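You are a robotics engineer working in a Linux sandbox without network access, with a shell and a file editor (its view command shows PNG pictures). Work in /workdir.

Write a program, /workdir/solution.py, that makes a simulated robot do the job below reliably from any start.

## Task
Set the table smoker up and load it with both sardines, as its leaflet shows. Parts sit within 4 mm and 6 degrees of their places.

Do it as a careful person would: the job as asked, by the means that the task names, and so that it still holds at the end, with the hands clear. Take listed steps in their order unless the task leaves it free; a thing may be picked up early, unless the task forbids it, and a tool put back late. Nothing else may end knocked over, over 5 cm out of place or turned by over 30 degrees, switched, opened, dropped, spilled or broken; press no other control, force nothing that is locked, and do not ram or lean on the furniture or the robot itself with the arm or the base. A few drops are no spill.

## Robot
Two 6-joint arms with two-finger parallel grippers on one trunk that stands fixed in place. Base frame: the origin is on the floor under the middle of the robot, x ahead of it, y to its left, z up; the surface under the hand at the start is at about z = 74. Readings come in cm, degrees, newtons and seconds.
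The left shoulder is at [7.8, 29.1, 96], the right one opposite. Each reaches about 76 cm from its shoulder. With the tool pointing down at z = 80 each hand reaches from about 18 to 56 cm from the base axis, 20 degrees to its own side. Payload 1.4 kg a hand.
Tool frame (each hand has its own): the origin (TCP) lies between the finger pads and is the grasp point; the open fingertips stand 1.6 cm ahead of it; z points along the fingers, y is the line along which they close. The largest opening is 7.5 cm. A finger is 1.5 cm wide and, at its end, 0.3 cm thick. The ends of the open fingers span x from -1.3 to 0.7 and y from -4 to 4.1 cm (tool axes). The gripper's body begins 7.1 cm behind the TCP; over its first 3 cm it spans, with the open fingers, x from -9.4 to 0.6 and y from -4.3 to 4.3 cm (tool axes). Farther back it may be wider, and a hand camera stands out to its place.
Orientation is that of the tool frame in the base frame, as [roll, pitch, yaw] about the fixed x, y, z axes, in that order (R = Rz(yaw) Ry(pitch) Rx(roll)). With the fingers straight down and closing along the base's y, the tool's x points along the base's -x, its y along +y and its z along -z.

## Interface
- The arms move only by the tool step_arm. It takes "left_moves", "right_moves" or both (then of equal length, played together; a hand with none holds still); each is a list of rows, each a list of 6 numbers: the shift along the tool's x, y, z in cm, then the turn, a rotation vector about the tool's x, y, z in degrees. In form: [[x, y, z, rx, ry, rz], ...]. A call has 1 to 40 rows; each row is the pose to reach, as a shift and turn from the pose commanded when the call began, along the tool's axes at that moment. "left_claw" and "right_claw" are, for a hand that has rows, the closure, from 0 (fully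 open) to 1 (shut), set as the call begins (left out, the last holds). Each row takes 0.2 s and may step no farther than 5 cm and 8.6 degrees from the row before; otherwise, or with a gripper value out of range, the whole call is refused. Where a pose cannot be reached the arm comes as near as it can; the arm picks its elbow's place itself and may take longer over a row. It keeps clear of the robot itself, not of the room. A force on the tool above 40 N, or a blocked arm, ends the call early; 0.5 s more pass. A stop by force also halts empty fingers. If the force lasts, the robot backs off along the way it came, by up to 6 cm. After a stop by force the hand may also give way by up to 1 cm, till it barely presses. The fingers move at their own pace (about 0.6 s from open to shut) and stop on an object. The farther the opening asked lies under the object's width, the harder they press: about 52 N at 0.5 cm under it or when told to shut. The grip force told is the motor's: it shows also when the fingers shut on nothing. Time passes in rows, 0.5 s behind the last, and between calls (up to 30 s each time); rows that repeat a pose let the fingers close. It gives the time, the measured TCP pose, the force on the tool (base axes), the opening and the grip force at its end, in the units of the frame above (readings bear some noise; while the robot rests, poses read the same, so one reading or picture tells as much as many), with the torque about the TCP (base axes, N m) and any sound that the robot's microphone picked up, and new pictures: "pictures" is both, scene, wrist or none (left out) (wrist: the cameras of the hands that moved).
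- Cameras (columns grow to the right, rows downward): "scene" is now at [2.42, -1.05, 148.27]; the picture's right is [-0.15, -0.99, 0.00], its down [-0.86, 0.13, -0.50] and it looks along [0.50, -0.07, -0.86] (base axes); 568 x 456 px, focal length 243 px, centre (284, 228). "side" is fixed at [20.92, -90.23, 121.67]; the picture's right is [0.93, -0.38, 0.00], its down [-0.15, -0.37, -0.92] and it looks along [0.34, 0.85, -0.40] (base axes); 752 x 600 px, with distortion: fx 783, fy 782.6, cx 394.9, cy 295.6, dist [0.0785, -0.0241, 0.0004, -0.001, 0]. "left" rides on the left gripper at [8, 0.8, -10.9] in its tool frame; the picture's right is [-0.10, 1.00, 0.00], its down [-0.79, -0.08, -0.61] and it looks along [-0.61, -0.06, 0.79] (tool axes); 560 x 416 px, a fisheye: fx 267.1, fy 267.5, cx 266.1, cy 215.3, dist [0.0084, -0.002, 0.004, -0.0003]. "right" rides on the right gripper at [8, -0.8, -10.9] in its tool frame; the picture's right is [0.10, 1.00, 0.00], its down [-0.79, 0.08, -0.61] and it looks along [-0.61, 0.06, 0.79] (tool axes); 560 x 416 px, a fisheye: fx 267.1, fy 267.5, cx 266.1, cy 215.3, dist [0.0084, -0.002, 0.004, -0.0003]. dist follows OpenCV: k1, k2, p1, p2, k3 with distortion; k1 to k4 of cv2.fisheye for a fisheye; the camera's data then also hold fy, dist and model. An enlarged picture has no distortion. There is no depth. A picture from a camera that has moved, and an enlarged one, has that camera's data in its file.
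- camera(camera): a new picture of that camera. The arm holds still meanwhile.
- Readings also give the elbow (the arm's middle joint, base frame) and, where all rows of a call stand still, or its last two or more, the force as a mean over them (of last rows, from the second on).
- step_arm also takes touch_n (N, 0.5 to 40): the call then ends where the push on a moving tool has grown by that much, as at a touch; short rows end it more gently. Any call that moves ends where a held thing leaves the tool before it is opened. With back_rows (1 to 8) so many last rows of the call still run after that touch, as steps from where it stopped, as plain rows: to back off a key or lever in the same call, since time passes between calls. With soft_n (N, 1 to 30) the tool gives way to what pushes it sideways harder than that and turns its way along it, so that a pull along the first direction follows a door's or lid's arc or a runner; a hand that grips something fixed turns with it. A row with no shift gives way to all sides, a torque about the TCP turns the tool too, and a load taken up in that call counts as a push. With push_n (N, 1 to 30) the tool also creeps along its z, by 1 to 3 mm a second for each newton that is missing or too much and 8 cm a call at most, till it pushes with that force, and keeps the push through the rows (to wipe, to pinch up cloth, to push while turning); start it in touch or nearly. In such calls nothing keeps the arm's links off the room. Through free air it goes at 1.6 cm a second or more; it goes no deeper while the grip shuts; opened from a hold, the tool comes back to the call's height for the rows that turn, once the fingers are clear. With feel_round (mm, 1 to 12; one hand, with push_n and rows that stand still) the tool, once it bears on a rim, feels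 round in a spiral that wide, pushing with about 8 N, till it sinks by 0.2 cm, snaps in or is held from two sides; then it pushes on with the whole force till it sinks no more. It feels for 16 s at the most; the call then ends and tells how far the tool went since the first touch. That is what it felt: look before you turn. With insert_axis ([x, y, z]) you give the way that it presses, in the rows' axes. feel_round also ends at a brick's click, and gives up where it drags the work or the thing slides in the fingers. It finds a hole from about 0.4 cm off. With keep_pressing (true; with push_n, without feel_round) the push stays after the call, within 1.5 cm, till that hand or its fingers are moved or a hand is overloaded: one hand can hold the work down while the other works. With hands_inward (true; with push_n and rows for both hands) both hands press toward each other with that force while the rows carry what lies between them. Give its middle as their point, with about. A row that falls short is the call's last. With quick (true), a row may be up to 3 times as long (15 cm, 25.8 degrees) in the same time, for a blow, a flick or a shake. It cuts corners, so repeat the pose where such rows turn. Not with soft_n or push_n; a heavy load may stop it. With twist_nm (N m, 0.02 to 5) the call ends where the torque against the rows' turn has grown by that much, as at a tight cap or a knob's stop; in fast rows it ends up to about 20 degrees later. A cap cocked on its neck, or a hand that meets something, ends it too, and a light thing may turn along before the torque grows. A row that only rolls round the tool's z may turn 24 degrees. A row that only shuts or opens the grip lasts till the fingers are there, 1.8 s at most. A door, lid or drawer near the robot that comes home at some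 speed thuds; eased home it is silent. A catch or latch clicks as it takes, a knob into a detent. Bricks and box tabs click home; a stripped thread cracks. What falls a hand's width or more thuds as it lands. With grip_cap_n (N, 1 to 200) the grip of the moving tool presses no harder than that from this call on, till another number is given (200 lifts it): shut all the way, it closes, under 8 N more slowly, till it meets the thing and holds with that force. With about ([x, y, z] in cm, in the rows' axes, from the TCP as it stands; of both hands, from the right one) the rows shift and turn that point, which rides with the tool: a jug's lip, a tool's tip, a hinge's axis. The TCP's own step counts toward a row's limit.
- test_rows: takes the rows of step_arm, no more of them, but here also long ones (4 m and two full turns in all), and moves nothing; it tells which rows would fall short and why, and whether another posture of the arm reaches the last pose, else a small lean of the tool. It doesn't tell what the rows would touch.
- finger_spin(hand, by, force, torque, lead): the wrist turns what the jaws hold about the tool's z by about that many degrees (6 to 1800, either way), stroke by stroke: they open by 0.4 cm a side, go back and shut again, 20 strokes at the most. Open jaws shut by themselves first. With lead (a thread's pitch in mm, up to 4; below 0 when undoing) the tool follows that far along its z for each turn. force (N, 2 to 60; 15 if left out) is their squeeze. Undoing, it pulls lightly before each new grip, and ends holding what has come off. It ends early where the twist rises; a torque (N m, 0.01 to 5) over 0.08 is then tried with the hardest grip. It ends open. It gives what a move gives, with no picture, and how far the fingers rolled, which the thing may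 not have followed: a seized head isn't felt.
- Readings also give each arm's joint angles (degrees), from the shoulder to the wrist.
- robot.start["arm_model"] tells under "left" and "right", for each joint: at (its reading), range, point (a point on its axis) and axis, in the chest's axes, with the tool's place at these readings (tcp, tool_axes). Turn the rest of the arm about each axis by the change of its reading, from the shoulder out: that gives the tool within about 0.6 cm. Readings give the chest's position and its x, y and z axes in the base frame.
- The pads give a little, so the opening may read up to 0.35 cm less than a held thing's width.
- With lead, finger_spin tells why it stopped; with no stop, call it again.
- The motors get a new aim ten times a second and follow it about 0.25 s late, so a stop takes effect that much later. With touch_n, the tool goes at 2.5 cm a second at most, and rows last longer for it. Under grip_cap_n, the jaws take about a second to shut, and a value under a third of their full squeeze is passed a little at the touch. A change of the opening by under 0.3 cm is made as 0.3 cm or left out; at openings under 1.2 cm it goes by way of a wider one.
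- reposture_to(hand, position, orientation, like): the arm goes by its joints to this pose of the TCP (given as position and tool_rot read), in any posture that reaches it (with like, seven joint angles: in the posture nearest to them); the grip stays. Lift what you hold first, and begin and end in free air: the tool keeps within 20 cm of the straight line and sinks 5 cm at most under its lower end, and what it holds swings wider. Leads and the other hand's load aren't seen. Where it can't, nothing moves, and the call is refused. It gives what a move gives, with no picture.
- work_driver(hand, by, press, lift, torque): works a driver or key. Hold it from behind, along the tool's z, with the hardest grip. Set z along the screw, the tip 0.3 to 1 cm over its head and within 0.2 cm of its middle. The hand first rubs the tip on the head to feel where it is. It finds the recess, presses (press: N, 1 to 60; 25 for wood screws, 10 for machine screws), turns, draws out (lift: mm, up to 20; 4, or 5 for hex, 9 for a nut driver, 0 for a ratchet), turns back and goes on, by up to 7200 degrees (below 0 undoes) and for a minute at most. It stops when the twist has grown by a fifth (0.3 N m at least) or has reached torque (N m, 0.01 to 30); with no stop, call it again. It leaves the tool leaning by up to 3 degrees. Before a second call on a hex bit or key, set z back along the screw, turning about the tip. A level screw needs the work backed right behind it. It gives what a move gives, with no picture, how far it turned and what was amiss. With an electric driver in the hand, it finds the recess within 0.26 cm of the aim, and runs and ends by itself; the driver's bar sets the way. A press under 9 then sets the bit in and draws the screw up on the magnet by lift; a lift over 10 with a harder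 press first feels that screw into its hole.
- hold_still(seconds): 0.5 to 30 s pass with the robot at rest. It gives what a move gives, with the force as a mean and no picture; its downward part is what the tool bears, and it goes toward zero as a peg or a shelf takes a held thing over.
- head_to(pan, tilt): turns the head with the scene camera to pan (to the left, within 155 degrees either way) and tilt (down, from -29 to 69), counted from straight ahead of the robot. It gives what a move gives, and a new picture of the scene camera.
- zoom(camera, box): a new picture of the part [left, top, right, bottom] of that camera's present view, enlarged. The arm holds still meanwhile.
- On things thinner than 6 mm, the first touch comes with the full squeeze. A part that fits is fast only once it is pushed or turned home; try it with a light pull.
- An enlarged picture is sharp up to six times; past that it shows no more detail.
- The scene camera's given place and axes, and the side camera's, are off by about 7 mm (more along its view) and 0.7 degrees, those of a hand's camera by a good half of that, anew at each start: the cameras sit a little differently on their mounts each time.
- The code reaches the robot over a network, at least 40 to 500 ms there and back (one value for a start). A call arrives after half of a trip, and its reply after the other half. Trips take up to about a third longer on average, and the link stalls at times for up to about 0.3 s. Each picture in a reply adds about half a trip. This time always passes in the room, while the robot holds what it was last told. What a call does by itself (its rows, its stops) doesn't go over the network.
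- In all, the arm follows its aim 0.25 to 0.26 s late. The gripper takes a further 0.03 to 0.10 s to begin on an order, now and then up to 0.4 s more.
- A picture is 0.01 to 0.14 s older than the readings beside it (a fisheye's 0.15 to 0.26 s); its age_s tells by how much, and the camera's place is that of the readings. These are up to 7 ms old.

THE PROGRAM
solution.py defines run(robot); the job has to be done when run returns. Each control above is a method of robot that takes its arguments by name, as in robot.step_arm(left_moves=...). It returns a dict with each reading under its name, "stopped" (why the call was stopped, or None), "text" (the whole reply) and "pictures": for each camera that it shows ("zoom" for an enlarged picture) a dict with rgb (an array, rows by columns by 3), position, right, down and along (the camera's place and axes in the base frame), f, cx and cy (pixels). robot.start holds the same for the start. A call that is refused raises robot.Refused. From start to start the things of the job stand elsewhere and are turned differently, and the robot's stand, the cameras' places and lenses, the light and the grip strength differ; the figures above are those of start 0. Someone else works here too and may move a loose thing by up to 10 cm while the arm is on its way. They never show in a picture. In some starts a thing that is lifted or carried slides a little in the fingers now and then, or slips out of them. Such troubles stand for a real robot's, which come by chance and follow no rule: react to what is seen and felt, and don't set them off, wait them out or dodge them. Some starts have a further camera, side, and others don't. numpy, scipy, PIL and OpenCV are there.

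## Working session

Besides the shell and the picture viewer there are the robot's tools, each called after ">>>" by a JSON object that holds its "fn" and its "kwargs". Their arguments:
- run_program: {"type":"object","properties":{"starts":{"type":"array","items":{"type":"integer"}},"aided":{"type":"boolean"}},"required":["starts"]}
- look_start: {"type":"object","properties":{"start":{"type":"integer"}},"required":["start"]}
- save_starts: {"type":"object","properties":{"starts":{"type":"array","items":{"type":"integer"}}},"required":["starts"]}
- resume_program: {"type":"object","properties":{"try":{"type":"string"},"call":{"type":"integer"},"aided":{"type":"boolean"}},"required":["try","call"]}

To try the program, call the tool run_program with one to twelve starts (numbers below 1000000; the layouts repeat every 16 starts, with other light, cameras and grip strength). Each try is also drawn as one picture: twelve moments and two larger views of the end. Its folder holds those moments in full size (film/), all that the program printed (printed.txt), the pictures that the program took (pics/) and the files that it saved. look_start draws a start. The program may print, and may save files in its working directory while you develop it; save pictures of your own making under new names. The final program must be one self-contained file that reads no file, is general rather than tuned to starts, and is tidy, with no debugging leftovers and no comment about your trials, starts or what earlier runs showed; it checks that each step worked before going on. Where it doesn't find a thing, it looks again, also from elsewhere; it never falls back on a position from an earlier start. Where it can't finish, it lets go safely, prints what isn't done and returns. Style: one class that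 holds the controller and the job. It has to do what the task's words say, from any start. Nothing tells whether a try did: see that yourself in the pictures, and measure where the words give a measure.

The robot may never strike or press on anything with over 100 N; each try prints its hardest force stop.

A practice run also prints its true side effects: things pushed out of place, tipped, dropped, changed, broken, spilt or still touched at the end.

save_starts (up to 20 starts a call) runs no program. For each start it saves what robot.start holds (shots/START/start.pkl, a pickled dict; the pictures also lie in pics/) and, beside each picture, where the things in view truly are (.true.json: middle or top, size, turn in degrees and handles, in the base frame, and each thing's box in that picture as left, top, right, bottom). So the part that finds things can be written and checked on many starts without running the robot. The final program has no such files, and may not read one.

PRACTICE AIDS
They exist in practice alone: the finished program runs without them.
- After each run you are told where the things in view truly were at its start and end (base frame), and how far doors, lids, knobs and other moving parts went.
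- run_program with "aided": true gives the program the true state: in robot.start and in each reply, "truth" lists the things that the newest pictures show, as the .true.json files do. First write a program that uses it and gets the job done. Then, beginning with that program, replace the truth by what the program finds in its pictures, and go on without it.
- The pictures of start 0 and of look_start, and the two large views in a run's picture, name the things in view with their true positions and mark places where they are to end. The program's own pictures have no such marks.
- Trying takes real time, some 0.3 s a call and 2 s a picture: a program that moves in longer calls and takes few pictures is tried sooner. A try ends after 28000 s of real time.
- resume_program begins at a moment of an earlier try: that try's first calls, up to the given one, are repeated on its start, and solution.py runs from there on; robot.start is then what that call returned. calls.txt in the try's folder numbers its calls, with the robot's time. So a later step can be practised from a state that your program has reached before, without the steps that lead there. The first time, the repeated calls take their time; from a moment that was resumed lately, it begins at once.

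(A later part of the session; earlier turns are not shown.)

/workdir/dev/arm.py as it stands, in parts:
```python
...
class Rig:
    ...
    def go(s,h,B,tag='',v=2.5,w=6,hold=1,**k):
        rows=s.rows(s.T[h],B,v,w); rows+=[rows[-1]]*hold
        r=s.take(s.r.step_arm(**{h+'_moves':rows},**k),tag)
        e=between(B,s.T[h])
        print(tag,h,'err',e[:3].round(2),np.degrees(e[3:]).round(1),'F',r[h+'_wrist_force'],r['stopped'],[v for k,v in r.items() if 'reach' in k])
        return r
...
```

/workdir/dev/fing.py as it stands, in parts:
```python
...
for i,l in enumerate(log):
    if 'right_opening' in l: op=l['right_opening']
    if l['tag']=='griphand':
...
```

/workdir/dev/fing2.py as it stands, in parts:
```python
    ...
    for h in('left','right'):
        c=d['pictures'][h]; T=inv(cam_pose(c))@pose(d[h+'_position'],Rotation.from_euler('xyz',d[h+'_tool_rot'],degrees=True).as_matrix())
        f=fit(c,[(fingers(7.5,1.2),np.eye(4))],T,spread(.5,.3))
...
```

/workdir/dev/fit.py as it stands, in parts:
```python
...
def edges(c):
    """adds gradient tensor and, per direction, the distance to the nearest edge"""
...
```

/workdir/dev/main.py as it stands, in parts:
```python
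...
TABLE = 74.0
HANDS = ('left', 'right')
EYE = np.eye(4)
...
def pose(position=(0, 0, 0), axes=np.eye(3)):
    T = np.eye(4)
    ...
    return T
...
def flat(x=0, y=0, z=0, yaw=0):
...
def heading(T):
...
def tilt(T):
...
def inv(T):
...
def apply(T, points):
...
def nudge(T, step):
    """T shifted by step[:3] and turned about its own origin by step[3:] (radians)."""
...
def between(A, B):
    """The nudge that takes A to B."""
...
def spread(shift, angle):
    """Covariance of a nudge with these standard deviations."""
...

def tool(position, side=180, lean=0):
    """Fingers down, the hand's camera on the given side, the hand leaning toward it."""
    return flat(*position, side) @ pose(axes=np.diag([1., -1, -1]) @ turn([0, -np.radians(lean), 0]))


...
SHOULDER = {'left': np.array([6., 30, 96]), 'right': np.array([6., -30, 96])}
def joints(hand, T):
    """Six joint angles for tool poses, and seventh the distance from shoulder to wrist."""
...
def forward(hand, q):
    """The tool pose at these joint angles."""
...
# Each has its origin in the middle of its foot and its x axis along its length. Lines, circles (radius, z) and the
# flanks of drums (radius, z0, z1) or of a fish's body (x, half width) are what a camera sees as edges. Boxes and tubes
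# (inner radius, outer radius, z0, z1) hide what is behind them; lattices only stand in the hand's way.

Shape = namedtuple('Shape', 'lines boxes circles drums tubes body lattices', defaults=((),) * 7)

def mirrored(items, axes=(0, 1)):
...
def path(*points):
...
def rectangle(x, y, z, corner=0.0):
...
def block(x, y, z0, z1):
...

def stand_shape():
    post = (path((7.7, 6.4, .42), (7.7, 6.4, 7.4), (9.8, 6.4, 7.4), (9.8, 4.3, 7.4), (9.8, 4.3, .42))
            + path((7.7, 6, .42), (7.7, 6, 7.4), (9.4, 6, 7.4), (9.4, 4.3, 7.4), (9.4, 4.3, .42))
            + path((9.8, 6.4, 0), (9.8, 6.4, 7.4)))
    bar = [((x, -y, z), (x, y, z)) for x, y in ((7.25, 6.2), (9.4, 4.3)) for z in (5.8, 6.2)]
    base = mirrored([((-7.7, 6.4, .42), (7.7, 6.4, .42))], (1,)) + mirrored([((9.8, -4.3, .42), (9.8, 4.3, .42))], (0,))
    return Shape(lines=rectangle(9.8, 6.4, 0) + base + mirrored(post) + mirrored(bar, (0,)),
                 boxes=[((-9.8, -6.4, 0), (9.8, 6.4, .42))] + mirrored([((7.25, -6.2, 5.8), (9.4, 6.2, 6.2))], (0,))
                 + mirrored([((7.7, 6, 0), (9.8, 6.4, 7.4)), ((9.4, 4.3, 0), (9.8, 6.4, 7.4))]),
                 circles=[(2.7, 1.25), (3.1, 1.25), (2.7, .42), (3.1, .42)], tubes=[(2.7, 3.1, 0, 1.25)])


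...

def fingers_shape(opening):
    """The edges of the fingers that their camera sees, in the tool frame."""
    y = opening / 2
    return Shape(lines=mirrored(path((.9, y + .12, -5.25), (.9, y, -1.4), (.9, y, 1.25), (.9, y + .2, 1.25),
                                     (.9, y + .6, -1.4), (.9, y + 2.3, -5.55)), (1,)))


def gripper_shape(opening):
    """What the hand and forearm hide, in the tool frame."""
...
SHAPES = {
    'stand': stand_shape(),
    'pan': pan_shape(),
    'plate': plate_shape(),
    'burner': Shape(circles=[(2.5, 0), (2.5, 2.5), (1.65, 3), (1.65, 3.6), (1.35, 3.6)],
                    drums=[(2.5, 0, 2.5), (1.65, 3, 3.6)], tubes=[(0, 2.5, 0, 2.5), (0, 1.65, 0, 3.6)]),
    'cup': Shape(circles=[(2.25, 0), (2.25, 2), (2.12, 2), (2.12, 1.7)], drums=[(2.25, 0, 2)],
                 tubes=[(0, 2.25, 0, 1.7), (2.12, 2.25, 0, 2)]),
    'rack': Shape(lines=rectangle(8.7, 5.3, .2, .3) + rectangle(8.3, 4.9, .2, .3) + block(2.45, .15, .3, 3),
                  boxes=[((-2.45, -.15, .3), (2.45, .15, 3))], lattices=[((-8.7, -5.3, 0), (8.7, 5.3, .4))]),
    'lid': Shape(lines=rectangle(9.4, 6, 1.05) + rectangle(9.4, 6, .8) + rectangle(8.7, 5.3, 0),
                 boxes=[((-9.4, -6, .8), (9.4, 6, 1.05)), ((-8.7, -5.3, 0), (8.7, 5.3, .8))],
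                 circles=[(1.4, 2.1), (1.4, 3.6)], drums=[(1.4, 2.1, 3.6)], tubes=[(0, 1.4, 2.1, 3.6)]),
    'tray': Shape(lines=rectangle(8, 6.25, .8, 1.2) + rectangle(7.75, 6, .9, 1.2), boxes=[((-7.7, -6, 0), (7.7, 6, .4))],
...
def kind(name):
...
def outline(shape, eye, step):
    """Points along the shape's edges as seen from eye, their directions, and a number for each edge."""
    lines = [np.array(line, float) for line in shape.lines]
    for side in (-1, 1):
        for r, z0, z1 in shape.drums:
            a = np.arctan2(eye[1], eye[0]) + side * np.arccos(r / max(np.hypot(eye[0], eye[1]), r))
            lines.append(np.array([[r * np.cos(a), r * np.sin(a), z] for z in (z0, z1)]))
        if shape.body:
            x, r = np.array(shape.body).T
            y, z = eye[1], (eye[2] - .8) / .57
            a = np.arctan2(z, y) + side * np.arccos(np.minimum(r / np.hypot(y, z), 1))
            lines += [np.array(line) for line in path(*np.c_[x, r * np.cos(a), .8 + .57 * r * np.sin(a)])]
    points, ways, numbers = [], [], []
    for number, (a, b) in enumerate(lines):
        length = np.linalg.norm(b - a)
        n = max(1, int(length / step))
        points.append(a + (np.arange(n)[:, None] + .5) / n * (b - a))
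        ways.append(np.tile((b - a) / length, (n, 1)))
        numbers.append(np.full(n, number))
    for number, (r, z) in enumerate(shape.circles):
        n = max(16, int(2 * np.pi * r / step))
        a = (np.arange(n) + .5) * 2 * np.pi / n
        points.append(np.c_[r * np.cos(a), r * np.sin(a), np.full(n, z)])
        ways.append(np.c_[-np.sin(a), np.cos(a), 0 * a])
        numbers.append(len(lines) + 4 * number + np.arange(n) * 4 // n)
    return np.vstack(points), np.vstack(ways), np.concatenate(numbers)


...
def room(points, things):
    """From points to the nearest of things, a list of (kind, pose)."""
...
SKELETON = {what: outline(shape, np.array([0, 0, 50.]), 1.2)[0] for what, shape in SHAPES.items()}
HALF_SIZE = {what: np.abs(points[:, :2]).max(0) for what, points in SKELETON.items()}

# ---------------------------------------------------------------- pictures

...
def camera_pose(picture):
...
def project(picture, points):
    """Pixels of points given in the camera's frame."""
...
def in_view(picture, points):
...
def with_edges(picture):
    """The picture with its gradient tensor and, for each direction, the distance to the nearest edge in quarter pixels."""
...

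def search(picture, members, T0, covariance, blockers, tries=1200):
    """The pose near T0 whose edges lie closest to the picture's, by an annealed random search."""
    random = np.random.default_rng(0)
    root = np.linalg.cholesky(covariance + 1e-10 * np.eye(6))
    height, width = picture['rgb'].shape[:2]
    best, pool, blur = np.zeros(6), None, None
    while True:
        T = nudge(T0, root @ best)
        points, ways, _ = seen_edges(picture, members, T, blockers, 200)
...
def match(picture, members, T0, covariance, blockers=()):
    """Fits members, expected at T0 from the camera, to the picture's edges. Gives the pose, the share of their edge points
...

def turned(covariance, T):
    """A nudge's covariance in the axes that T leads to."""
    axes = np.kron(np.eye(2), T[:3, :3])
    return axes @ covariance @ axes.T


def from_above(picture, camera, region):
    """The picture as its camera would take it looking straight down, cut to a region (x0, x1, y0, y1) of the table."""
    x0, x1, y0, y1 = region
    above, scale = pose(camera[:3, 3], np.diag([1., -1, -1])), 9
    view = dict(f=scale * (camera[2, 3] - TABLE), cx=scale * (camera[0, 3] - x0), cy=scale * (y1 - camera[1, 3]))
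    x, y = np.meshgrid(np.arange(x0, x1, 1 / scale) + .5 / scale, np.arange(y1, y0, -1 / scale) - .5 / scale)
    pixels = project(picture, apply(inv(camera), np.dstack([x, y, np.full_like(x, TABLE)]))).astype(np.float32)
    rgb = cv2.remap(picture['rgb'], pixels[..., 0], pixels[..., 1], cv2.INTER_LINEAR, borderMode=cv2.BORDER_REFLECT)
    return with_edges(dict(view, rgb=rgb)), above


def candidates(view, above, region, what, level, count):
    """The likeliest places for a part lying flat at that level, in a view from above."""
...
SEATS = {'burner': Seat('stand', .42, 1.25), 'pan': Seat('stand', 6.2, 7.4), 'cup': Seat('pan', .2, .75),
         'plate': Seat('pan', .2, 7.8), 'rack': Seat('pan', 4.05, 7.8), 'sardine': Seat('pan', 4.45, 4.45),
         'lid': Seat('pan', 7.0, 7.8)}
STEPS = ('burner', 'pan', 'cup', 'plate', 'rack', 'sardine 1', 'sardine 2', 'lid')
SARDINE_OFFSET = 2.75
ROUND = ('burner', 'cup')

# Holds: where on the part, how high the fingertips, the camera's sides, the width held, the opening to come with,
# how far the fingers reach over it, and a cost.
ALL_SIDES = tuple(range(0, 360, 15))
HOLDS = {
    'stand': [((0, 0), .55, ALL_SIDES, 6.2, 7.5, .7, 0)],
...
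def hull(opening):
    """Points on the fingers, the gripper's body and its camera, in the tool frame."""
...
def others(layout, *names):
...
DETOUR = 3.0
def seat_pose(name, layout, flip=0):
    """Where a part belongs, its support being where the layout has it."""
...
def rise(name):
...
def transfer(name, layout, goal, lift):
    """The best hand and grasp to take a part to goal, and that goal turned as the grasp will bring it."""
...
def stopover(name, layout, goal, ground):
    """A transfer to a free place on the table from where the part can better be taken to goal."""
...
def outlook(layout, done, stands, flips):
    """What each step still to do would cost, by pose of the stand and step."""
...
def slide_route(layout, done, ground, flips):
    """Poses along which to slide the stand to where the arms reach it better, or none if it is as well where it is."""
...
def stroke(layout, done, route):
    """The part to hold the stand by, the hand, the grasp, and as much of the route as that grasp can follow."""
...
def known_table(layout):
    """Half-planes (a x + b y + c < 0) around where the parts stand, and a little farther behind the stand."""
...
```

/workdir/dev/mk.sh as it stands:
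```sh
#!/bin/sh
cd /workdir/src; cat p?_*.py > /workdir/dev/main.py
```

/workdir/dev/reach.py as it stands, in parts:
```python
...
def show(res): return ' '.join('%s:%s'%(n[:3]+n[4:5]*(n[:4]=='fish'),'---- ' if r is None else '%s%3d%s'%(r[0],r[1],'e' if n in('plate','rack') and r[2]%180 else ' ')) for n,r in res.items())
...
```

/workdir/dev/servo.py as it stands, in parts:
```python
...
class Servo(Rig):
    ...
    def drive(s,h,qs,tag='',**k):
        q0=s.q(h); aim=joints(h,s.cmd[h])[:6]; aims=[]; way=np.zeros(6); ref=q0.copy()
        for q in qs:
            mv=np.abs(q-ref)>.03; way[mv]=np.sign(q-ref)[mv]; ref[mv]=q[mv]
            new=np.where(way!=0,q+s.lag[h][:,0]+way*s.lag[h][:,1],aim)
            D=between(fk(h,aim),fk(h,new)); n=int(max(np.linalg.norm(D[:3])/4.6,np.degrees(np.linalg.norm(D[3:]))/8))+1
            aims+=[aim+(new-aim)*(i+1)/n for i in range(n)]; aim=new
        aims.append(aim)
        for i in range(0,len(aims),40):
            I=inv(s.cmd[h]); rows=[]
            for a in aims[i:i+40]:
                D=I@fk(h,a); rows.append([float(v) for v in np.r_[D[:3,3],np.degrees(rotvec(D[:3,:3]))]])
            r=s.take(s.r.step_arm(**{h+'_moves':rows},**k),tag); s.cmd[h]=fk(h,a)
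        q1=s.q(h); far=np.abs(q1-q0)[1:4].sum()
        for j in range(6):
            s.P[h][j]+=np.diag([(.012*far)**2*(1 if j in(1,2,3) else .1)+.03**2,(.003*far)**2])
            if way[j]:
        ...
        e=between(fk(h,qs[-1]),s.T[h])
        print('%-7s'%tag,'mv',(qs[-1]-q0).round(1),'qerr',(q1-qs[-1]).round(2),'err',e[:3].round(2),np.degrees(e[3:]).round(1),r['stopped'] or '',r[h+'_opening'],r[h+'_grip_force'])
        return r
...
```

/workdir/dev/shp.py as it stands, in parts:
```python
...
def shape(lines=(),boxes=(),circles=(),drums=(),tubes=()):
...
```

View /workdir/v/a.png

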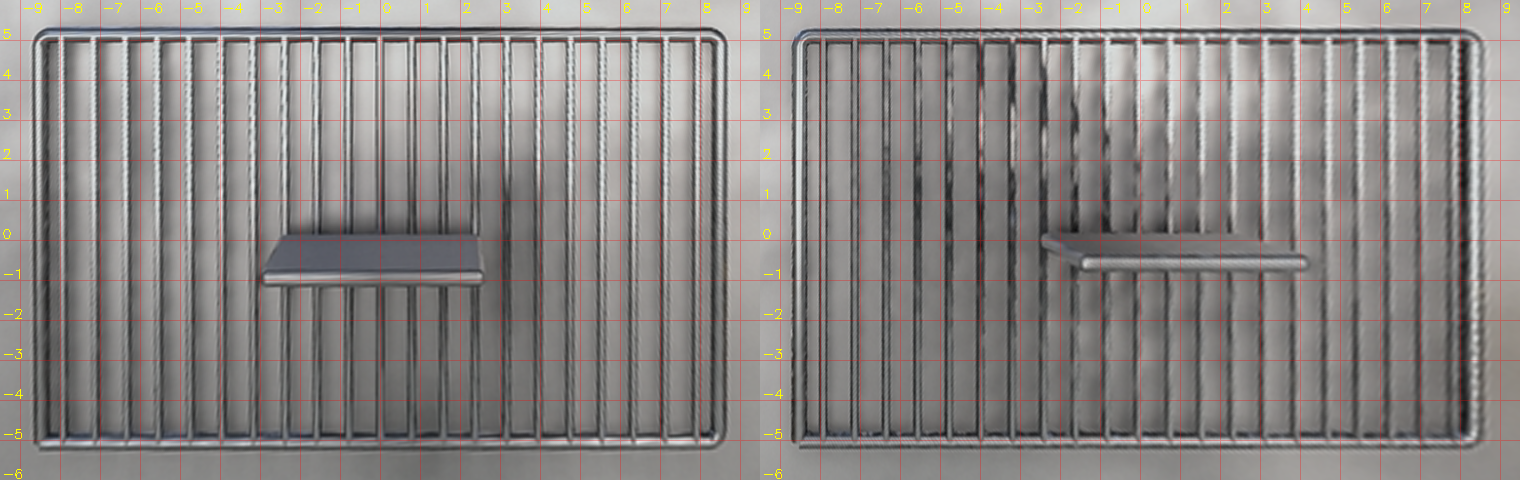

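```bash
cd /workdir/src; python3 - <<'E'
s=open('p2_shapes.py').read()
s=s.replace("""flanks of drums (radius, z0, z1) or of a fish's body (x, half width) are what a camera sees as edges. Boxes and tubes""","""flanks of rods (end, end, radius) or of a fish's body (x, half width) are what a camera sees as edges. Boxes and tubes""")
s=s.replace("'lines boxes circles drums tubes body lattices'","'lines boxes circles rods tubes body lattices'")
s=s.replace("drums=[(2.5, 0, 2.5), (1.65, 3, 3.6)]","rods=[upright(2.5, 0, 2.5), upright(1.65, 3, 3.6)]").replace("drums=[(2.25, 0, 2)]","rods=[upright(2.25, 0, 2)]").replace("drums=[(1.4, 2.1, 3.6)]","rods=[upright(1.4, 2.1, 3.6)]")
s=s.replace("def stand_shape():","""def upright(radius, z0, z1):
    return (0, 0, z0), (0, 0, z1), radius


def stand_shape():""")
a=s.index("    'rack': Shape("); b=s.index("    'lid': Shape(")
s=s[:a]+"    'rack': rack_shape(),\n"+s[b:]
s=s.replace("def fingers_shape(","""def rack_shape():
    wires = mirrored([((x, 2.8, .3), (x, 4.3, .3)) for x in np.linspace(-7.93, 7.93, 11)], (1,))
    return Shape(lines=block(2.45, .15, .4, 2.97), boxes=[((-2.45, -.15, .4), (2.45, .15, 2.97))],
                 rods=[(*rod, .15) for rod in rectangle(8.55, 5.15, .15, .3)] + [(*wire, .1) for wire in wires],
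                 lattices=[((-8.7, -5.3, 0), (8.7, 5.3, .4))])


def fingers_shape(""")
a=s.index("    for side in (-1, 1):\n        for r, z0, z1 in shape.drums"); b=s.index("        if shape.body:")
s=s[:a]+"""    for side in (-1, 1):
        for a, b, r in shape.rods:
            ends = np.array([a, b], float)
            axis = (ends[1] - ends[0]) / np.linalg.norm(ends[1] - ends[0])
            toward = eye - ends[0] - axis * (axis @ (eye - ends[0]))
            far = max(np.linalg.norm(toward), r)
            lines.append(ends + r / far * (r / far * toward + side * np.sqrt(1 - (r / far) ** 2) * np.cross(axis, toward)))
"""+s[b:]
open('p2_shapes.py','w').write(s)
E
cat > p5_job.py <<'E'


# ---------------------------------------------------------------- the job

PARTS = ('stand', 'pan', 'lid', 'plate', 'burner', 'tray', 'sardine 1', 'sardine 2', 'rack', 'cup')
LEAST_SHARE = {'stand': .55, 'pan': .55, 'lid': .8, 'plate': .8, 'burner': .72, 'tray': .75, 'sardine': .68, 'rack': .6, 'cup': .65}
SQUEEZE = {'sardine': 4, 'cup': 14, 'burner': 30}
HALVES = [(19, 74, -8, 46), (19, 74, -48, 8)]
SIXTHS = [(x, x + 38, y, y + 44) for x in (15, 38) for y in (-56, -22, 12)]
PARKED = {'left': tool((28, 38, 97)), 'right': tool((28, -38, 97))}
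SAG, FRICTION = np.array([0, .3, -1, .4, 0, 0]), np.array([.42, 1.3, 1, 1, .8, .65])
STICTION = np.array([.08, .2, .28, .2, .1, .1])
JOINT_RANGE = np.array([[-140, -20, 19, -87.5, -87.5, -117.5], [140, 110, 170, 87.5, 87.5, 117.5]])
FINGERTIPS = np.array([(.1, 0, 1.2), (-2, 0, 1.2), (.1, 1.5, 1.2), (.1, -1.5, 1.2), (.1, 0, -.5)])


class SmokerJob:
    """Keeps a Kalman filter over the poses of cameras, hands and parts, steers the soft arms by it, and does the job.
    A RuntimeError ends an attempt at a step; the step is then planned anew from what the cameras show."""

    def __init__(self, robot):
        self.robot = robot
        self.parent, self.local, self.given = {}, {}, {}
        frames = ('scene', 'left', 'right', 'left camera', 'right camera') + PARTS
        self.slot = {name: slice(6 * index, 6 * index + 6) for index, name in enumerate(frames)}
        self.covariance = np.zeros((6 * len(frames),) * 2)
        self.opening, self.command, self.lag, self.lag_covariance = {}, {}, {}, {}
        self.unsure, self.done, self.flips = set(), [], [0, 180]
        self.scene = self.ground = None
        self.note(robot.start)
        self.put('scene', None, EYE, spread((.7, .7, 1.2), .8))
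        for hand in HANDS:
            self.put(hand, None, EYE, spread(.6, 3))
            self.put(hand + ' camera', hand, EYE, spread(.35, .4))
            self.given[hand + ' camera'] = inv(self.given[hand]) @ camera_pose(robot.start['pictures'][hand])
            self.command[hand] = self.given[hand]
            self.lag[hand] = np.c_[SAG, FRICTION]
            self.lag_covariance[hand] = np.array([np.diag([.6, .25 * friction]) ** 2 for friction in FRICTION])

    # ------------------------------------------------------------ where things are

    def put(self, name, parent, T, covariance):
        """Starts a frame afresh at T in its parent (None: the room)."""
        self.parent[name], self.local[name] = parent, T
        self.covariance[self.slot[name]] = self.covariance[:, self.slot[name]] = 0
        self.doubt(name, covariance)

    def doubt(self, name, covariance):
        self.covariance[self.slot[name], self.slot[name]] += covariance

    def base(self, name):
        return self.world(self.parent[name]) @ self.given.get(name, EYE)

    def world(self, name):
        return EYE if name is None else self.base(name) @ self.local[name]

    def layout(self):
        return {name: self.world(name) for name in PARTS if name in self.local}

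    def holder(self, name):
        while name is not None and name not in HANDS:
            name = self.parent[name]
        return name

    def relative(self, viewer, name):
        """A frame's pose as seen from another, and how nudges of all frames act on it."""
        T, effect = self.world(name), np.zeros((6, len(self.covariance)))
        for sign, link in ((1, name), (-1, viewer)):
            while link is not None:
                effect[:, self.slot[link]] += sign * lever(T[:3, 3] - self.world(link)[:3, 3]) @ both(self.base(link))
                link = self.parent[link]
        return inv(self.world(viewer)) @ T, both(self.world(viewer)).T @ effect

    def uncertainty(self, viewer, name):
        effect = self.relative(viewer, name)[1]
        return effect @ self.covariance @ effect.T

    def learn(self, viewer, name, information, pull):
        """Takes in evidence on the nudge of a frame's pose as seen from another."""
        effect = self.relative(viewer, name)[1]
        gain = self.covariance @ effect.T @ np.linalg.inv(np.eye(6) + information @ effect @ self.covariance @ effect.T)
        for frame in self.local:
            self.local[frame] = nudge(self.local[frame], gain[self.slot[frame]] @ pull)
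        self.covariance -= gain @ information @ effect @ self.covariance
        self.covariance = (self.covariance + self.covariance.T) / 2

    def lay_flat(self, name, level):
        """Takes in that a part lies flat at this level in its parent."""
        T = self.local[name]
        information = np.diag([0, 0, 1 / .02, 1 / .002, 1 / .002, 0]) ** 2
        self.learn(self.parent[name], name, information, information @ between(T, flat(*T[:2, 3], level, heading(T))))

    def leeway(self, name):
        """How a part may have moved unnoticed, as a covariance in its parent."""
        if self.parent[name] in HANDS:
            arm = lever(self.local[name][:3, 3])
            return arm @ spread((.3, .1, .3), (1.5, 4, 1.5)) @ arm.T
        if name in self.unsure:
            return spread((.3, .3, .3), (3, 3, 2 * (kind(name) not in ROUND)))
        return spread((.4, .4, 0), (0, 0, 3 * (kind(name) not in ROUND)))

    # ------------------------------------------------------------ looking

    def note(self, reply):
        for hand in HANDS:
            if hand + '_position' in reply:
                T = pose(reply[hand + '_position'], Rotation.from_euler('xyz', reply[hand + '_tool_rot'], degrees=True).as_matrix())
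                if hand in self.local:
                    step = between(self.given[hand], T)
                    way, angle = np.linalg.norm(step[:3]), np.degrees(np.linalg.norm(step[3:]))
                    moved = min(1., 5 * way)
                    self.doubt(hand, spread(.05 * moved + .012 * way + .004 * angle, .15 * moved + .025 * way + .015 * angle))
                self.given[hand], self.opening[hand] = T, reply[hand + '_opening']
        return reply

    def observe(self, camera, picture, focus):
        """Fits all that a picture shows. Gives the share of edges found for each part in view; those in focus are
        also searched for where they may have been moved to."""
        picture = with_edges(picture)

        def fit(name, members, extra=0):
            eye = inv(self.world(camera))
            blockers = [(gripper_shape(self.opening[hand]), eye @ self.world(hand), .15 if camera.startswith(hand) else .5) for hand in HANDS]
            blockers += [(SHAPES[kind(other)], eye @ T, -.02) for other, T in self.layout().items() if other not in members]
            shapes = [(SHAPES[kind(member)], inv(self.world(name)) @ self.world(member)) for member in members]
            return match(picture, shapes, eye @ self.world(name), self.uncertainty(camera, name) + extra, blockers)

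        eye = inv(self.world(camera))
        shown = [name for name, T in self.layout().items() if in_view(picture, apply(eye @ T, SKELETON[kind(name)])).mean() > .15]
        shown.sort(key=lambda name: np.linalg.norm((eye @ self.world(name))[:3, 3]) + 50 * (name in focus) + 50 * (name in self.unsure))
        steady = [name for name in shown if not self.holder(name) and name not in self.unsure]
        if steady and camera != 'scene':
            found = fit(steady[0], steady)
            if found.share > .45:
                self.learn(camera, steady[0], *tempered(found, spread(.12, .5)))
        floor = spread((.03, .03, .4), .25) if camera == 'scene' else spread(.02, .12)
        shares = {}
        for name in shown:
            to_camera, scale = inv(self.world(camera)) @ self.base(name), float(name in focus)
            found = fit(name, [name], scale * turned(self.leeway(name), to_camera))
            if scale and found.count > 20 and found.share < LEAST_SHARE[kind(name)]:
                wider = fit(name, [name], 16 * turned(self.leeway(name), to_camera))
                if wider.share > found.share + .15:
                    found, scale = wider, 16
            if found.count > 20:
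                shares[name] = found.share
                if found.share > .7 * LEAST_SHARE[kind(name)]:
                    information, pull = tempered(found, floor)
                    expected, extra = self.uncertainty(camera, name), max(scale, 1) * self.leeway(name)
                    if evidence(information, pull, expected + turned(extra, to_camera)) > evidence(information, pull, expected) + 4:
                        self.doubt(name, extra)
                    self.learn(camera, name, information, pull)
        hand = camera.split()[0]
        if hand in HANDS and hand not in self.parent.values():
            self.sight_fingers(hand, picture)
        return shares

    def sight_fingers(self, hand, picture):
        camera = hand + ' camera'
        found = match(picture, [(fingers_shape(self.opening[hand]), EYE)], self.relative(camera, hand)[0], self.uncertainty(camera, hand))
        if found.share > .5:
            self.learn(camera, hand, *tempered(found, spread(.05, .5)))

    def look(self, hand, *focus):
        return self.observe(hand + ' camera', self.robot.camera(camera=hand)['pictures'][hand], focus)

    def enlarge(self, points):
        """A picture of these points of the room from the scene camera."""
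        pixels = project(self.scene, apply(inv(self.world('scene')), points))
        size = np.array(self.scene['rgb'].shape[1::-1])
        low, high = np.clip(pixels.min(0), 0, size - 30), np.clip(pixels.max(0) + 1, 30, size)
        return self.robot.zoom(camera='scene', box=[int(edge) for edge in np.r_[low, high]])['pictures']['zoom']

    def inspect(self, *focus):
        """Looks at these parts closely with the scene camera."""
        points = np.vstack([apply(self.world(name), SKELETON[kind(name)]) for name in focus])
        return self.observe('scene', self.enlarge(np.vstack([points + shift for shift in mirrored([(3, 3, 0)])])), focus)

    def find(self, names):
        """Searches the table for these parts with the scene camera."""
        for hand in HANDS:
            self.park(hand)
        for name in names:
            self.local.pop(name, None)
        for regions, pan, tilt_down in ((HALVES, 0, 56), (SIXTHS, 6, 52)):
            if all(name in self.local for name in names):
                return
            if self.scene is None or regions is SIXTHS:
                self.scene = self.note(self.robot.head_to(pan=pan, tilt=tilt_down))['pictures']['scene']
                self.given['scene'] = camera_pose(self.scene)
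                self.doubt('scene', spread(.2, .3))
            camera, views = self.world('scene'), []
            for region in regions:
                picture = with_edges(self.enlarge([(x, y, TABLE) for x in region[:2] for y in region[2:]]))
                views.append((picture, from_above(picture, camera, region), region))
            for name in names:
                if name not in self.local:
                    self.choose(name, camera, views)
        missing = [name for name in names if name not in self.local and name != 'tray']
        if missing:
            raise RuntimeError('not found: ' + ', '.join(missing))

    def choose(self, name, camera, views):
        """Takes the best place for a part that these views offer, if a closer look bears it out."""
        what, found = kind(name), []
        loose = turned(spread(.5, (.5, .5, 3 * (what not in ROUND))), inv(camera))
        for picture, (view, above), region in views:
            for T in candidates(view, above, region, what, TABLE, 6):
                fitted = match(picture, [(SHAPES[what], EYE)], inv(camera) @ T, loose)
                found.append((fitted.share, self.world('scene') @ fitted.pose))
        for share, T in sorted(found, key=lambda entry: -entry[0]):
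            covered = {other for other, place in self.layout().items()
                       if (np.abs(apply(inv(place), T[:3, 3])[:2]) < HALF_SIZE[kind(other)] + .5).all()}
            on_tray = what == 'sardine' and covered == {'tray'}
            if share > LEAST_SHARE[what] - .1 and (on_tray or not covered):
                self.put(name, None, flat(*T[:2, 3], TABLE + .4 * on_tray, heading(T)),
                         spread((.7, .7, .03), (1 + 3 * (what == 'sardine'), 1, 3 * (what not in ROUND)) * np.array([.1, .1, 1])))
                self.unsure.discard(name)
                if self.inspect(name).get(name, 0) > LEAST_SHARE[what]:
                    return
                del self.local[name]

    # ------------------------------------------------------------ moving

    def drive(self, hand, route, free=True, **options):
        """Leads the joints along a route of readings. Each joint's aim is set beyond its goal by its sag and its
        friction, and both are learnt from where moves in free air end."""
        start, aim = joints(hand, self.given[hand])[:6], joints(hand, self.command[hand])[:6]
        lag, aims, way, last = self.lag[hand], [], np.zeros(6), start.copy()
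        for q in route:
            moving = np.abs(q - last) > .03
            way[moving], last[moving] = np.sign(q - last)[moving], q[moving]
            aim = np.where(way != 0, q + lag[:, 0] + way * lag[:, 1], aim)
            aims.append(aim)
        self.send(hand, aims, **options)
        end = joints(hand, self.given[hand])[:6]
        far = np.abs(end - start)[1:4].sum()
        for j, covariance in enumerate(self.lag_covariance[hand]):
            covariance += np.diag([.03 + (.012 if j in (1, 2, 3) else .004) * far, .003 * far]) ** 2
            if way[j] and free:
                seen = np.array([1, way[j]])
                gain = covariance @ seen / (seen @ covariance @ seen + STICTION[j] ** 2)
                lag[j] += gain * (aim[j] - end[j] - seen @ lag[j])
                covariance -= np.outer(gain, seen @ covariance)
        lag[:, 1] = np.clip(lag[:, 1], .5 * FRICTION, 1.7 * FRICTION)

    def send(self, hand, aims, **options):
        """Commands these joint angles one after another, in rows short enough."""
        poses = [self.command[hand]]
        for aim in aims:
            start, step = poses[-1], between(poses[-1], forward(hand, np.clip(aim, *JOINT_RANGE)))
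            count = int(max(np.linalg.norm(step[:3]) / 4.5, np.degrees(np.linalg.norm(step[3:])) / 8)) + 1
            poses += [nudge(start, step * (index + 1) / count) for index in range(count)]
        poses = poses[1:] + poses[-1:]
        for first in range(0, len(poses), 40):
            steps = [between(EYE, inv(self.command[hand]) @ T) for T in poses[first:first + 40]]
            rows = [[float(value) for value in np.r_[step[:3], np.degrees(step[3:])]] for step in steps]
            reply = self.note(self.robot.step_arm(**{hand + '_moves': rows}, **options))
            self.command[hand] = poses[first:first + 40][-1]
            if reply['stopped']:
                self.command[hand] = self.given[hand]
                self.lag_covariance[hand][:, 0, 0] += 1
                raise RuntimeError(f"the {hand} hand was stopped: {reply['stopped']}")

    def grip(self, hand, opening, squeeze=200):
        rows = [[0.] * 6] * (10 if squeeze < 200 else 4)
        self.note(self.robot.step_arm(**{hand + '_moves': rows, hand + '_claw': float(np.clip(1 - opening / 7.5, 0, 1))}, grip_cap_n=squeeze))

    def move(self, hand, *goals, pace=2.0, **options):
        """Takes the true tool through these poses, easing in and out of each."""
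        route, start = [], self.world(hand)
        for goal in goals:
            route += [within_reach(hand, T @ inv(self.local[hand])) for T in eased(start, goal, pace)]
            start = goal
        self.drive(hand, route, **options)

    def trim(self, hand, points, shifts, weights, **options):
        """Shifts points that ride with the tool by small steps, turning only the joints that are worth the stiction."""
        q = joints(hand, self.given[hand])[:6]
        places = [apply(forward(hand, q + step) @ self.local[hand], points) for step in np.vstack([np.zeros(6), .01 * np.eye(6)])]
        slope = np.stack([((place - places[0]) * weights).ravel() / .01 for place in places[1:]], 1)
        slope, wanted = np.vstack([slope, .02 * np.eye(6)]), np.r_[(shifts * weights).ravel(), np.zeros(6)]
        plans = []
        for used in map(np.array, itertools.product((False, True), repeat=6)):
            if used.any():
                step = np.zeros(6)
                step[used] = np.linalg.lstsq(slope[:, used], wanted, rcond=None)[0]
                plans.append((((slope @ step - wanted) ** 2).sum() + .5 * ((slope * STICTION)[:, used] ** 2).sum(), step))
        step = min(plans, key=lambda plan: plan[0])[1]
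        shares = np.linspace(0, 1, 4 + int(np.abs(shifts).max() / .5))[1:]
        self.drive(hand, [q + step * share for share in shares], **options)

    def travel(self, hand, goal, **options):
        """Goes up, across just high enough to clear everything, and down to goal."""
        start, load = self.world(hand), [name for name in self.layout() if self.holder(name) == hand]
        points = np.vstack([hull(self.opening[hand])] + [apply(inv(start) @ self.world(name), SKELETON[kind(name)]) for name in load])
        across = np.array(eased(flat(z=-start[2, 3]) @ start, flat(z=-goal[2, 3]) @ goal, 2))
        swept, things = apply(across, points), others(self.layout(), *load)
        beyond = (swept[..., :2] @ self.ground[:, :2].T + self.ground[:, 2])[..., self.ground[:, 0] > -.5].max(-1) > 2
        berth = 2.2 + 2 * np.sqrt(self.uncertainty(None, hand)[2, 2])
        height = max(min(start[2, 3], goal[2, 3]), TABLE + berth - (swept[..., 2] - 9 * beyond).min())
        while room(swept + [0, 0, height], things).min() < berth:
            height += .5
        self.move(hand, *(flat(z=max(0, height - T[2, 3])) @ T for T in (start, goal)), goal, pace=2.0 if load else 3.0, **options)

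    def park(self, hand):
        """Takes a hand out of the way. The last bit goes by reposture_to, after which its command is known for sure."""
        if self.command[hand] is not PARKED[hand]:
            if self.ground is not None:
                self.travel(hand, PARKED[hand])
            orientation = Rotation.from_matrix(PARKED[hand][:3, :3]).as_euler('xyz', degrees=True)
            self.note(self.robot.reposture_to(hand=hand, position=PARKED[hand][:3, 3].tolist(), orientation=orientation.tolist()))
            self.command[hand] = PARKED[hand]

    def miss(self, frame, points, goal):
        """How far points of a frame are from where they would be with the frame at goal."""
        return apply(goal, points) - apply(self.world(frame), points)

    def steer(self, hand, frame, points, goal, watch, sideways, upright, tries, **options):
        """Brings points of the hand or its load to goal(), calling watch() after each move. Tells if they got near enough."""
        for remaining in range(tries, -1, -1):
            shifts = self.miss(frame, points, goal())
            if np.linalg.norm(shifts[:, :2], axis=1).max() < sideways and np.abs(shifts[:, 2]).max() < upright:
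                return True
            if remaining:
                riding = apply(inv(self.world(hand)) @ self.world(frame), points)
                self.trim(hand, riding, shifts, np.array([1, 1, sideways / upright]), **options)
                watch()
        return False

    # ------------------------------------------------------------ handling

    def pick(self, name, hand, grasp):
        """Shuts the hand on a part, watching all the way down that the part stays where it was."""
        what, planned = kind(name), self.world(name)

        def above(height):
            return flat(z=height) @ self.world(name) @ grasp.pose

        def watch():
            if self.look(hand, name).get(name, 1) < .7 * LEAST_SHARE[what]:
                self.lost = name
                raise RuntimeError(f'the {name} is not where it was')
            if np.linalg.norm(self.miss(name, SKELETON[what], planned), axis=1).max() > 3:
                raise RuntimeError(f'the {name} has been moved')

        self.park(HANDS[hand == 'left'])
        wide = min(grasp.opening + 1, 7.5)
        opening = wide if room(apply(above(0), hull(wide)), others(self.layout(), name)).min() > .1 else grasp.opening
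        top = grasp.centre[2] - (grasp.pose @ [.1, 0, 1.6, 1])[2]
        self.travel(hand, above(6))
        self.grip(hand, opening)
        watch()
        self.move(hand, above(2 * top + .9), pace=1.2)
        watch()
        self.steer(hand, hand, FINGERTIPS, lambda: above(2 * top + .7), watch, .2, .4, 3)
        self.steer(hand, hand, FINGERTIPS, lambda: above(.1), watch, .22, .2, 3, free=False)
        self.grip(hand, 0, SQUEEZE.get(what, 200))
        if not grasp.width - .6 < self.opening[hand] < grasp.width + .4:
            raise RuntimeError(f'the fingers shut to {self.opening[hand]} cm on the {name}')

    def take_hold(self, name, hand, grasp):
        """Lets a part ride with the hand, squared up between the pads."""
        step = between(EYE, inv(grasp.pose) @ self.relative(name, hand)[0])
        square = grasp.width < 1
        T = inv(grasp.pose @ nudge(EYE, step * [1, 0, 1, not square, 1, not square]))
        arm = lever(T[:3, 3])
        self.put(name, hand, T, arm @ spread((.15, .08, .15), (1.5, 2, 1.5)) @ arm.T)
        self.lag_covariance[hand][1:5, 0, 0] += 1 if name == 'pan' else .2

    def let_go(self, name, hand, opening, support):
        """Opens the hand and draws it up clear of the part, which stays on its support."""
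        self.grip(hand, opening)
        self.put(name, support, self.relative(support, name)[0], self.uncertainty(support, name) + spread(.1, 1))
        self.unsure.add(name)
        self.lag_covariance[hand][1:5, 0, 0] += 1 if name == 'pan' else .2
        self.move(hand, flat(z=2.5) @ self.world(hand), flat(z=5.5) @ self.world(hand), pace=1.2)

    def watch_load(self, name, hand, *focus, scene=False):
        if self.look(hand, name, *focus).get(name, 1) < .6 * LEAST_SHARE[kind(name)]:
            self.lost = name
            raise RuntimeError(f'the {name} is not in the hand')
        if scene:
            self.inspect(name, *focus)

    def carry(self, name, plan, support):
        """Takes a part up and sets it down at the plan's goal: in its seat on the support, or else on the table."""
        what, hand = kind(name), plan.hand
        place = inv(self.world(support)) @ plan.goal
        depth = SEATS[what].entry - SEATS[what].height if support else 0
        clearance = min(CLEARANCE[what], .3) if support else .5
        foot = FOOT[what]

        def above(height):
            goal = flat(z=height) @ self.world(support) @ place
            return goal @ flat(yaw=heading(inv(goal) @ self.world(name)) * (what in ROUND and height < depth + 1))

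        def watch():
            self.watch_load(name, hand, *([support] if support else []), scene=bool(support))

        def heights():
            return -self.miss(name, foot, above(0))[:, 2]

        self.pick(name, hand, plan.grasp)
        self.take_hold(name, hand, plan.grasp)
        self.move(hand, flat(z=3) @ self.world(hand), pace=1)
        self.watch_load(name, hand)
        self.travel(hand, above(depth + 3) @ inv(self.local[name]))
        watch()
        self.move(hand, above(depth + 1.1) @ inv(self.local[name]), pace=1)
        watch()
        for _ in range(4):
            self.steer(hand, name, foot, lambda: above(depth + .5), watch, .5 * clearance, .3, 6)
            stations = [depth - .6] + [height for height in STATIONS.get(what, ()) if support] + [-.1]
            for height in sorted({max(station, -.1) for station in stations}, reverse=True):
                self.steer(hand, name, foot, lambda: above(height), watch, clearance, .25, 2, free=False)
                if heights().max() > max(height, 0) + .3:
                    break
            else:
                return self.let_go(name, hand, plan.grasp.opening, support)
        raise RuntimeError(f'the {name} does not go into its seat')

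    def slide(self, route):
        """Slides the stand over the table along a route of poses."""
        while route:
            name, hand, grasp, part = stroke(self.layout(), self.done, route)
            if not part:
                return
            route = route[len(part):]
            self.pick(name, hand, grasp)
            self.put('stand', hand, self.relative(hand, 'stand')[0], spread(.2, 1.5))
            for goal in part:
                for _ in range(4):
                    step = between(self.world('stand'), goal) * [1, 1, 0, 0, 0, 1]
                    if np.linalg.norm(step[:2]) < .6 and abs(step[5]) < .07:
                        break
                    there = nudge(self.world('stand'), step) @ inv(self.local['stand']) @ inv(self.local[hand])
                    q, aim = joints(hand, self.given[hand])[:6], joints(hand, self.command[hand])[:6]
                    turns = within_reach(hand, there) - q
                    self.send(hand, [np.clip(aim + turns * share, q + turns - 9, q + turns + 9) for share in (.2, .5, .8, 1)])
                self.look(hand, 'stand')
            self.send(hand, [joints(hand, self.given[hand])[:6] + self.lag[hand][:, 0]])
            self.let_go('stand', hand, grasp.opening, None)
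            self.lay_flat('stand', TABLE)
            self.unsure.discard('stand')
            self.look(hand, 'stand')

    # ------------------------------------------------------------ the steps

    def offset(self, name):
        """How far a part is from its seat: sideways, in height, in tilt and in heading."""
        goals = [seat_pose(name, self.layout(), flip) for flip in (self.flips if kind(name) == 'sardine' else (0, 180))]
        T = min((inv(goal) @ self.world(name) for goal in goals), key=lambda T: abs(heading(T)))
        return np.linalg.norm(T[:2, 3]), abs(T[2, 3]), tilt(T), abs(heading(T)) * (kind(name) not in ROUND)

    def seated(self, name):
        return (np.array(self.offset(name)) < (.34, .3, 4 + 10 * (kind(name) == 'sardine'), 4.5)).all()

    def step(self, name):
        """One attempt at a step."""
        layout, support = self.layout(), SEATS[kind(name)].support
        if name != 'burner' or transfer(name, layout, seat_pose(name, layout), rise(name)).cost > 2:
            self.slide(slide_route(layout, self.done, self.ground, self.flips))
        layout = self.layout()
        if name == 'sardine 1':
            self.flips = list(outlook(layout, self.done, layout['stand'][None], [0, 180])[1])
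        goal = seat_pose(name, layout, self.flips[0] * (kind(name) == 'sardine'))
        plan = transfer(name, layout, goal, rise(name))
        if plan.cost > DETOUR + 1:
            first = stopover(name, layout, goal, self.ground)
            if first.cost + 1.5 < plan.cost:
                self.carry(name, first, None)
                self.lay_flat(name, TABLE)
                self.look(first.hand, name)
                self.unsure.discard(name)
                plan = transfer(name, self.layout(), goal, rise(name))
        if plan.cost == np.inf:
            raise RuntimeError(f'no hand reaches the {name} and its seat')
        self.carry(name, plan, support)
        self.look(plan.hand, name)
        self.inspect(name, support)
        if not self.seated(name):
            raise RuntimeError(f'the {name} does not sit right')
        self.lay_flat(name, SEATS[kind(name)].height)
        self.unsure.discard(name)
        self.done.append(name)

    def run(self):
        self.find(PARTS)
        self.ground = known_table(self.layout())
        for name in STEPS:
            self.step(name)
        for hand in HANDS:
            self.park(hand)


def run(robot):
    SmokerJob(robot).run()
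E
python3 - <<'E'
s=open('/workdir/src/p1_geometry.py').read()
s=s.replace('''def tool(position''','''def lever(arm):
    """How a nudge of a body acts at a point that far from its pivot."""
    return np.block([[np.eye(3), np.cross(np.eye(3), arm).T], [np.zeros((3, 3)), np.eye(3)]])


def both(T):
    """T's axes, for both halves of a nudge."""
    return np.kron(np.eye(2), T[:3, :3])


def turned(covariance, T):
    return both(T) @ covariance @ both(T).T


def tool(position''')
s+='''

def within_reach(hand, T):
    """The joint angles for a tool pose, drawn toward the shoulder as far as needed."""
    toward = SHOULDER[hand][:2] - T[:2, 3]
    q = joints(hand, np.array([flat(*toward / np.linalg.norm(toward) * way) @ T for way in np.arange(0, 8, .2)]))
    return q[np.argmax((q[:, 6] < 51.4) & (np.abs(q[:, 3]) < 86.5)), :6]


def eased(start, goal, pace):
    """Tool poses from start to goal, about pace apart; the camera swings round on the robot's side."""
    sides = [np.degrees(np.arctan2(T[0, 1], -T[1, 1])) % 360 for T in (start, goal)]
    A, B = (pose(T[:3, 3], (flat(yaw=-side) @ T)[:3, :3]) for T, side in zip((start, goal), sides))
    step, swing = between(A, B), sides[1] - sides[0]
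    length = max(np.linalg.norm(step[:3]), np.hypot(swing, np.degrees(np.linalg.norm(step[3:]))) / 2.5)
    shares = np.linspace(0, 1, int(1.5 * length / pace) + 2 + 2 * (length > .3))[1:]
    return [pose(T[:3, 3], (flat(yaw=sides[0] + swing * share) @ T)[:3, :3])
            for share in shares ** 2 * (3 - 2 * shares) for T in [nudge(A, step * share)]]
'''
open('/workdir/src/p1_geometry.py','w').write(s)
s=open('/workdir/src/p3_vision.py').read()
a=s.index("def turned("); b=s.index("def from_above")
s=s[:a]+'''def tempered(found, floor):
    """A match's evidence, made no surer than the covariance floor allows."""
    softening = np.linalg.inv(np.eye(6) + found.information @ floor)
    return softening @ found.information, softening @ found.pull


def evidence(information, pull, covariance):
    """The log likelihood of a match's evidence if the pose was expected with this covariance."""
    growth = np.eye(6) + information @ covariance
    return (pull @ covariance @ np.linalg.solve(growth, pull) - np.linalg.slogdet(growth)[1]) / 2


'''+s[b:]
open('/workdir/src/p3_vision.py','w').write(s)
s=open('/workdir/src/p4_plan.py').read()
s=s.replace("ROUND = ('burner', 'cup')\n","""ROUND = ('burner', 'cup')
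CLEARANCE = {'burner': .2, 'pan': .2, 'cup': .2, 'plate': .3, 'rack': .3, 'sardine': .25, 'lid': .3}
STATIONS = {'plate': (5.5, 4.3, 3.2, 1), 'rack': (1.5,)}
FOOT = {what: np.array(mirrored([(x, y, 0)])) for what, x, y in (
    ('burner', 1.5, 1.5), ('cup', 1.5, 1.5), ('pan', 9.2, 5.8), ('plate', 7.65, 5.3), ('rack', 8.7, 5.3), ('sardine', 3.5, .5), ('lid', 8.7, 5.3))}
""")
open('/workdir/src/p4_plan.py','w').write(s)
E
/workdir/dev/mk.sh; cd /workdir/dev; cat > trace.py <<'E'
"""development wrapper: logs what main.SmokerJob does into trace.txt, with overlays"""
import main, pickle, time, traceback, os
from main import *
np.set_printoptions(linewidth=220,suppress=True)
def f(a,n=2): return '['+' '.join('%.*f'%(n,v) for v in np.ravel(a))+']'
def six(d): return f(d[:3])+f(np.degrees(d[3:]),1)
def lean(g): return -round(np.degrees(np.arcsin(g.pose[2,0])))
class Traced(SmokerJob):
    def __init__(s,robot):
        s.out=open('trace.txt','w'); s.n=0; s.fits=[]; s.t0=time.time(); s.clock=0; s.moves=[]; s.events=[]
        super().__init__(robot)
        orig=main.match
        def rec(*a,**k):
            m=orig(*a,**k); s.fits.append((a[1],a[2],m)); return m
        main.match=rec
    def log(s,*a): print(*a,file=s.out,flush=True)
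    def note(s,r):
        s.clock=r.get('clock',s.clock); s.reply=r
        odd={k:v for k,v in r.items() if 'reach' in k or 'sound' in k or 'heard' in k or 'micro' in k}
        if odd or r.get('stopped'): s.log('  !!',r.get('stopped'),odd); s.events.append((round(s.clock),r.get('stopped'),odd))
        return super().note(r)
    def observe(s,camera,picture,focus):
        s.n+=1; before={n:s.world(n) for n in s.local}; t=time.time(); s.fits=[]
        state=pickle.dumps({k:getattr(s,k) for k in('parent','local','given','covariance','opening','unsure','done')})
        sh=super().observe(camera,picture,focus)
        os.makedirs('obs',exist_ok=True)
        pickle.dump(dict(camera=camera,picture={k:(v if k!='rgb' else cv2.imencode('.png',v)[1]) for k,v in picture.items()},focus=focus,state=state,after={n:inv(s.world(camera))@s.world(n) for n in s.local},opening=dict(s.opening)),open('obs/%03d.pkl'%s.n,'wb'))
        h=camera.split()[0]
        txt=' '.join('%s%s%.2f'%(n[:3]+n[-1]*(' ' in n),'*' if n in focus else ' ',v) for n,v in sh.items())
        mv=' '.join('%s%s'%(n[:3],six(between(inv(before[camera])@before[n],inv(s.world(camera))@s.world(n))) ) for n in focus[:1] if n in s.local)
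        s.log('   #%d %s %s | %s'%(s.n,h,txt,mv),'E'+six(between(EYE,s.local[h])) if h in HANDS else '')
        return sh
    def drive(s,hand,route,free=True,**k):
        q0=joints(hand,s.given[hand])[:6]
        super().drive(hand,route,free,**k)
        q1=joints(hand,s.given[hand])[:6]; e=between(forward(hand,route[-1]),s.given[hand])
        s.moves.append(dict(hand=hand,q0=q0,route=np.array(route),q1=q1,aim=joints(hand,s.command[hand])[:6],free=free,load=[n for n in PARTS if n in s.local and s.parent[n]==hand],F=s.reply.get(hand+'_wrist_force'),lag=s.lag[hand].copy()))
        s.log('  drive',hand[0],'' if free else 'C',len(route),'dq',f(route[-1]-q0,1),'qerr',f(q1-route[-1]),'err',f(e[:3]),'F',f(s.reply[hand+'_wrist_force'],0))
    def steer(s,hand,frame,points,goal,watch,a,b,tries,**k):
        def w():
            watch(); m=s.miss(frame,points,goal()); s.log('    miss',f(m.mean(0)),'side %.2f'%np.linalg.norm(m[:,:2],axis=1).max(),'z',f([m[:,2].min(),m[:,2].max()]))
        m=s.miss(frame,points,goal()); s.log(' steer',frame,a,b,f(m.mean(0)),'side %.2f'%np.linalg.norm(m[:,:2],axis=1).max())
        return super().steer(hand,frame,points,goal,w,a,b,tries,**k)
    def grip(s,hand,opening,*a):
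        super().grip(hand,opening,*a); s.log('  grip',hand,opening,'->',s.opening[hand],s.reply[hand+'_grip_force'])
    def pick(s,name,hand,grasp):
        s.log('PICK',name,hand,'lean',lean(grasp),grasp.centre,'side %.0f'%heading(s.world(name)@grasp.pose),'t=%.0f'%s.clock,'mount',six(between(EYE,s.local[hand+' camera'])))
        return super().pick(name,hand,grasp)
    def carry(s,name,plan,support):
        s.log('CARRY',name,'cost %.1f'%plan.cost,support,f(plan.goal[:3,3],1))
        return super().carry(name,plan,support)
    def slide(s,route):
        if route: s.log('SLIDE',len(route),f(s.world('stand')[:2,3],1),'%.0f'%heading(s.world('stand')),'->',f(route[-1][:2,3],1),'%.0f'%heading(route[-1]))
        super().slide(route)
        if route: s.log('SLID',f(s.world('stand')[:2,3],1),'%.0f'%heading(s.world('stand')))
    def seated(s,name):
        s.log('SEATED?',name,f(s.offset(name)),six(between(flat(yaw=180*round(heading(s.local[name])/180)),s.local[name]))); return super().seated(name)
    def step(s,name):
        try: return super().step(name)
        except RuntimeError as e:
            s.log('TROUBLE',e); s.events.append((round(s.clock),name,str(e))); raise
    def find(s,names):
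        super().find(names); s.log('FOUND',' '.join('%s%s%.0f'%(n[:3],f(s.world(n)[:2,3],1),heading(s.world(n))) for n in names if n in s.local))
def run(robot):
    j=Traced(robot)
    try: j.run()
    except Exception:
        j.log(traceback.format_exc()); print(traceback.format_exc()[-400:])
    j.log('END',' '.join('%s%s%.0f'%(n[:3],f(T[:3,3],1),heading(T)) for n,T in j.layout().items()))
    pickle.dump(j.moves,open('moves.pkl','wb'))
    print('done',len(j.done),'looks',j.n,'real %.0f'%(time.time()-j.t0),j.events)
E
mv trace.py tracer.py; cat > /workdir/solution.py <<'E'
import sys; sys.path.insert(0,'/workdir/dev')
from tracer import run
E
python3 -c "
from main import *
print(np.abs(eased(tool((1,2,3),100,20),tool((10,2,3),260,0),2)[-1]-tool((10,2,3),260,0)).max(), [round(heading(T)) for T in eased(tool((1,2,3),100,20),tool((10,2,3),260,0),12)])
T=flat(1,2,3,40); d=np.array([0,0,0,.001,.002,.003]); print(lever(np.array([1.,2,3]))@d, np.cross(d[3:],[1,2,3]))
"
```

```text
1.4431165037509815e-16 [104, 114, 129, 148, 169, -169, -148, -129, -114, -104, -100]
[0.    0.    0.    0.001 0.002 0.003] [0. 0. 0.]
```

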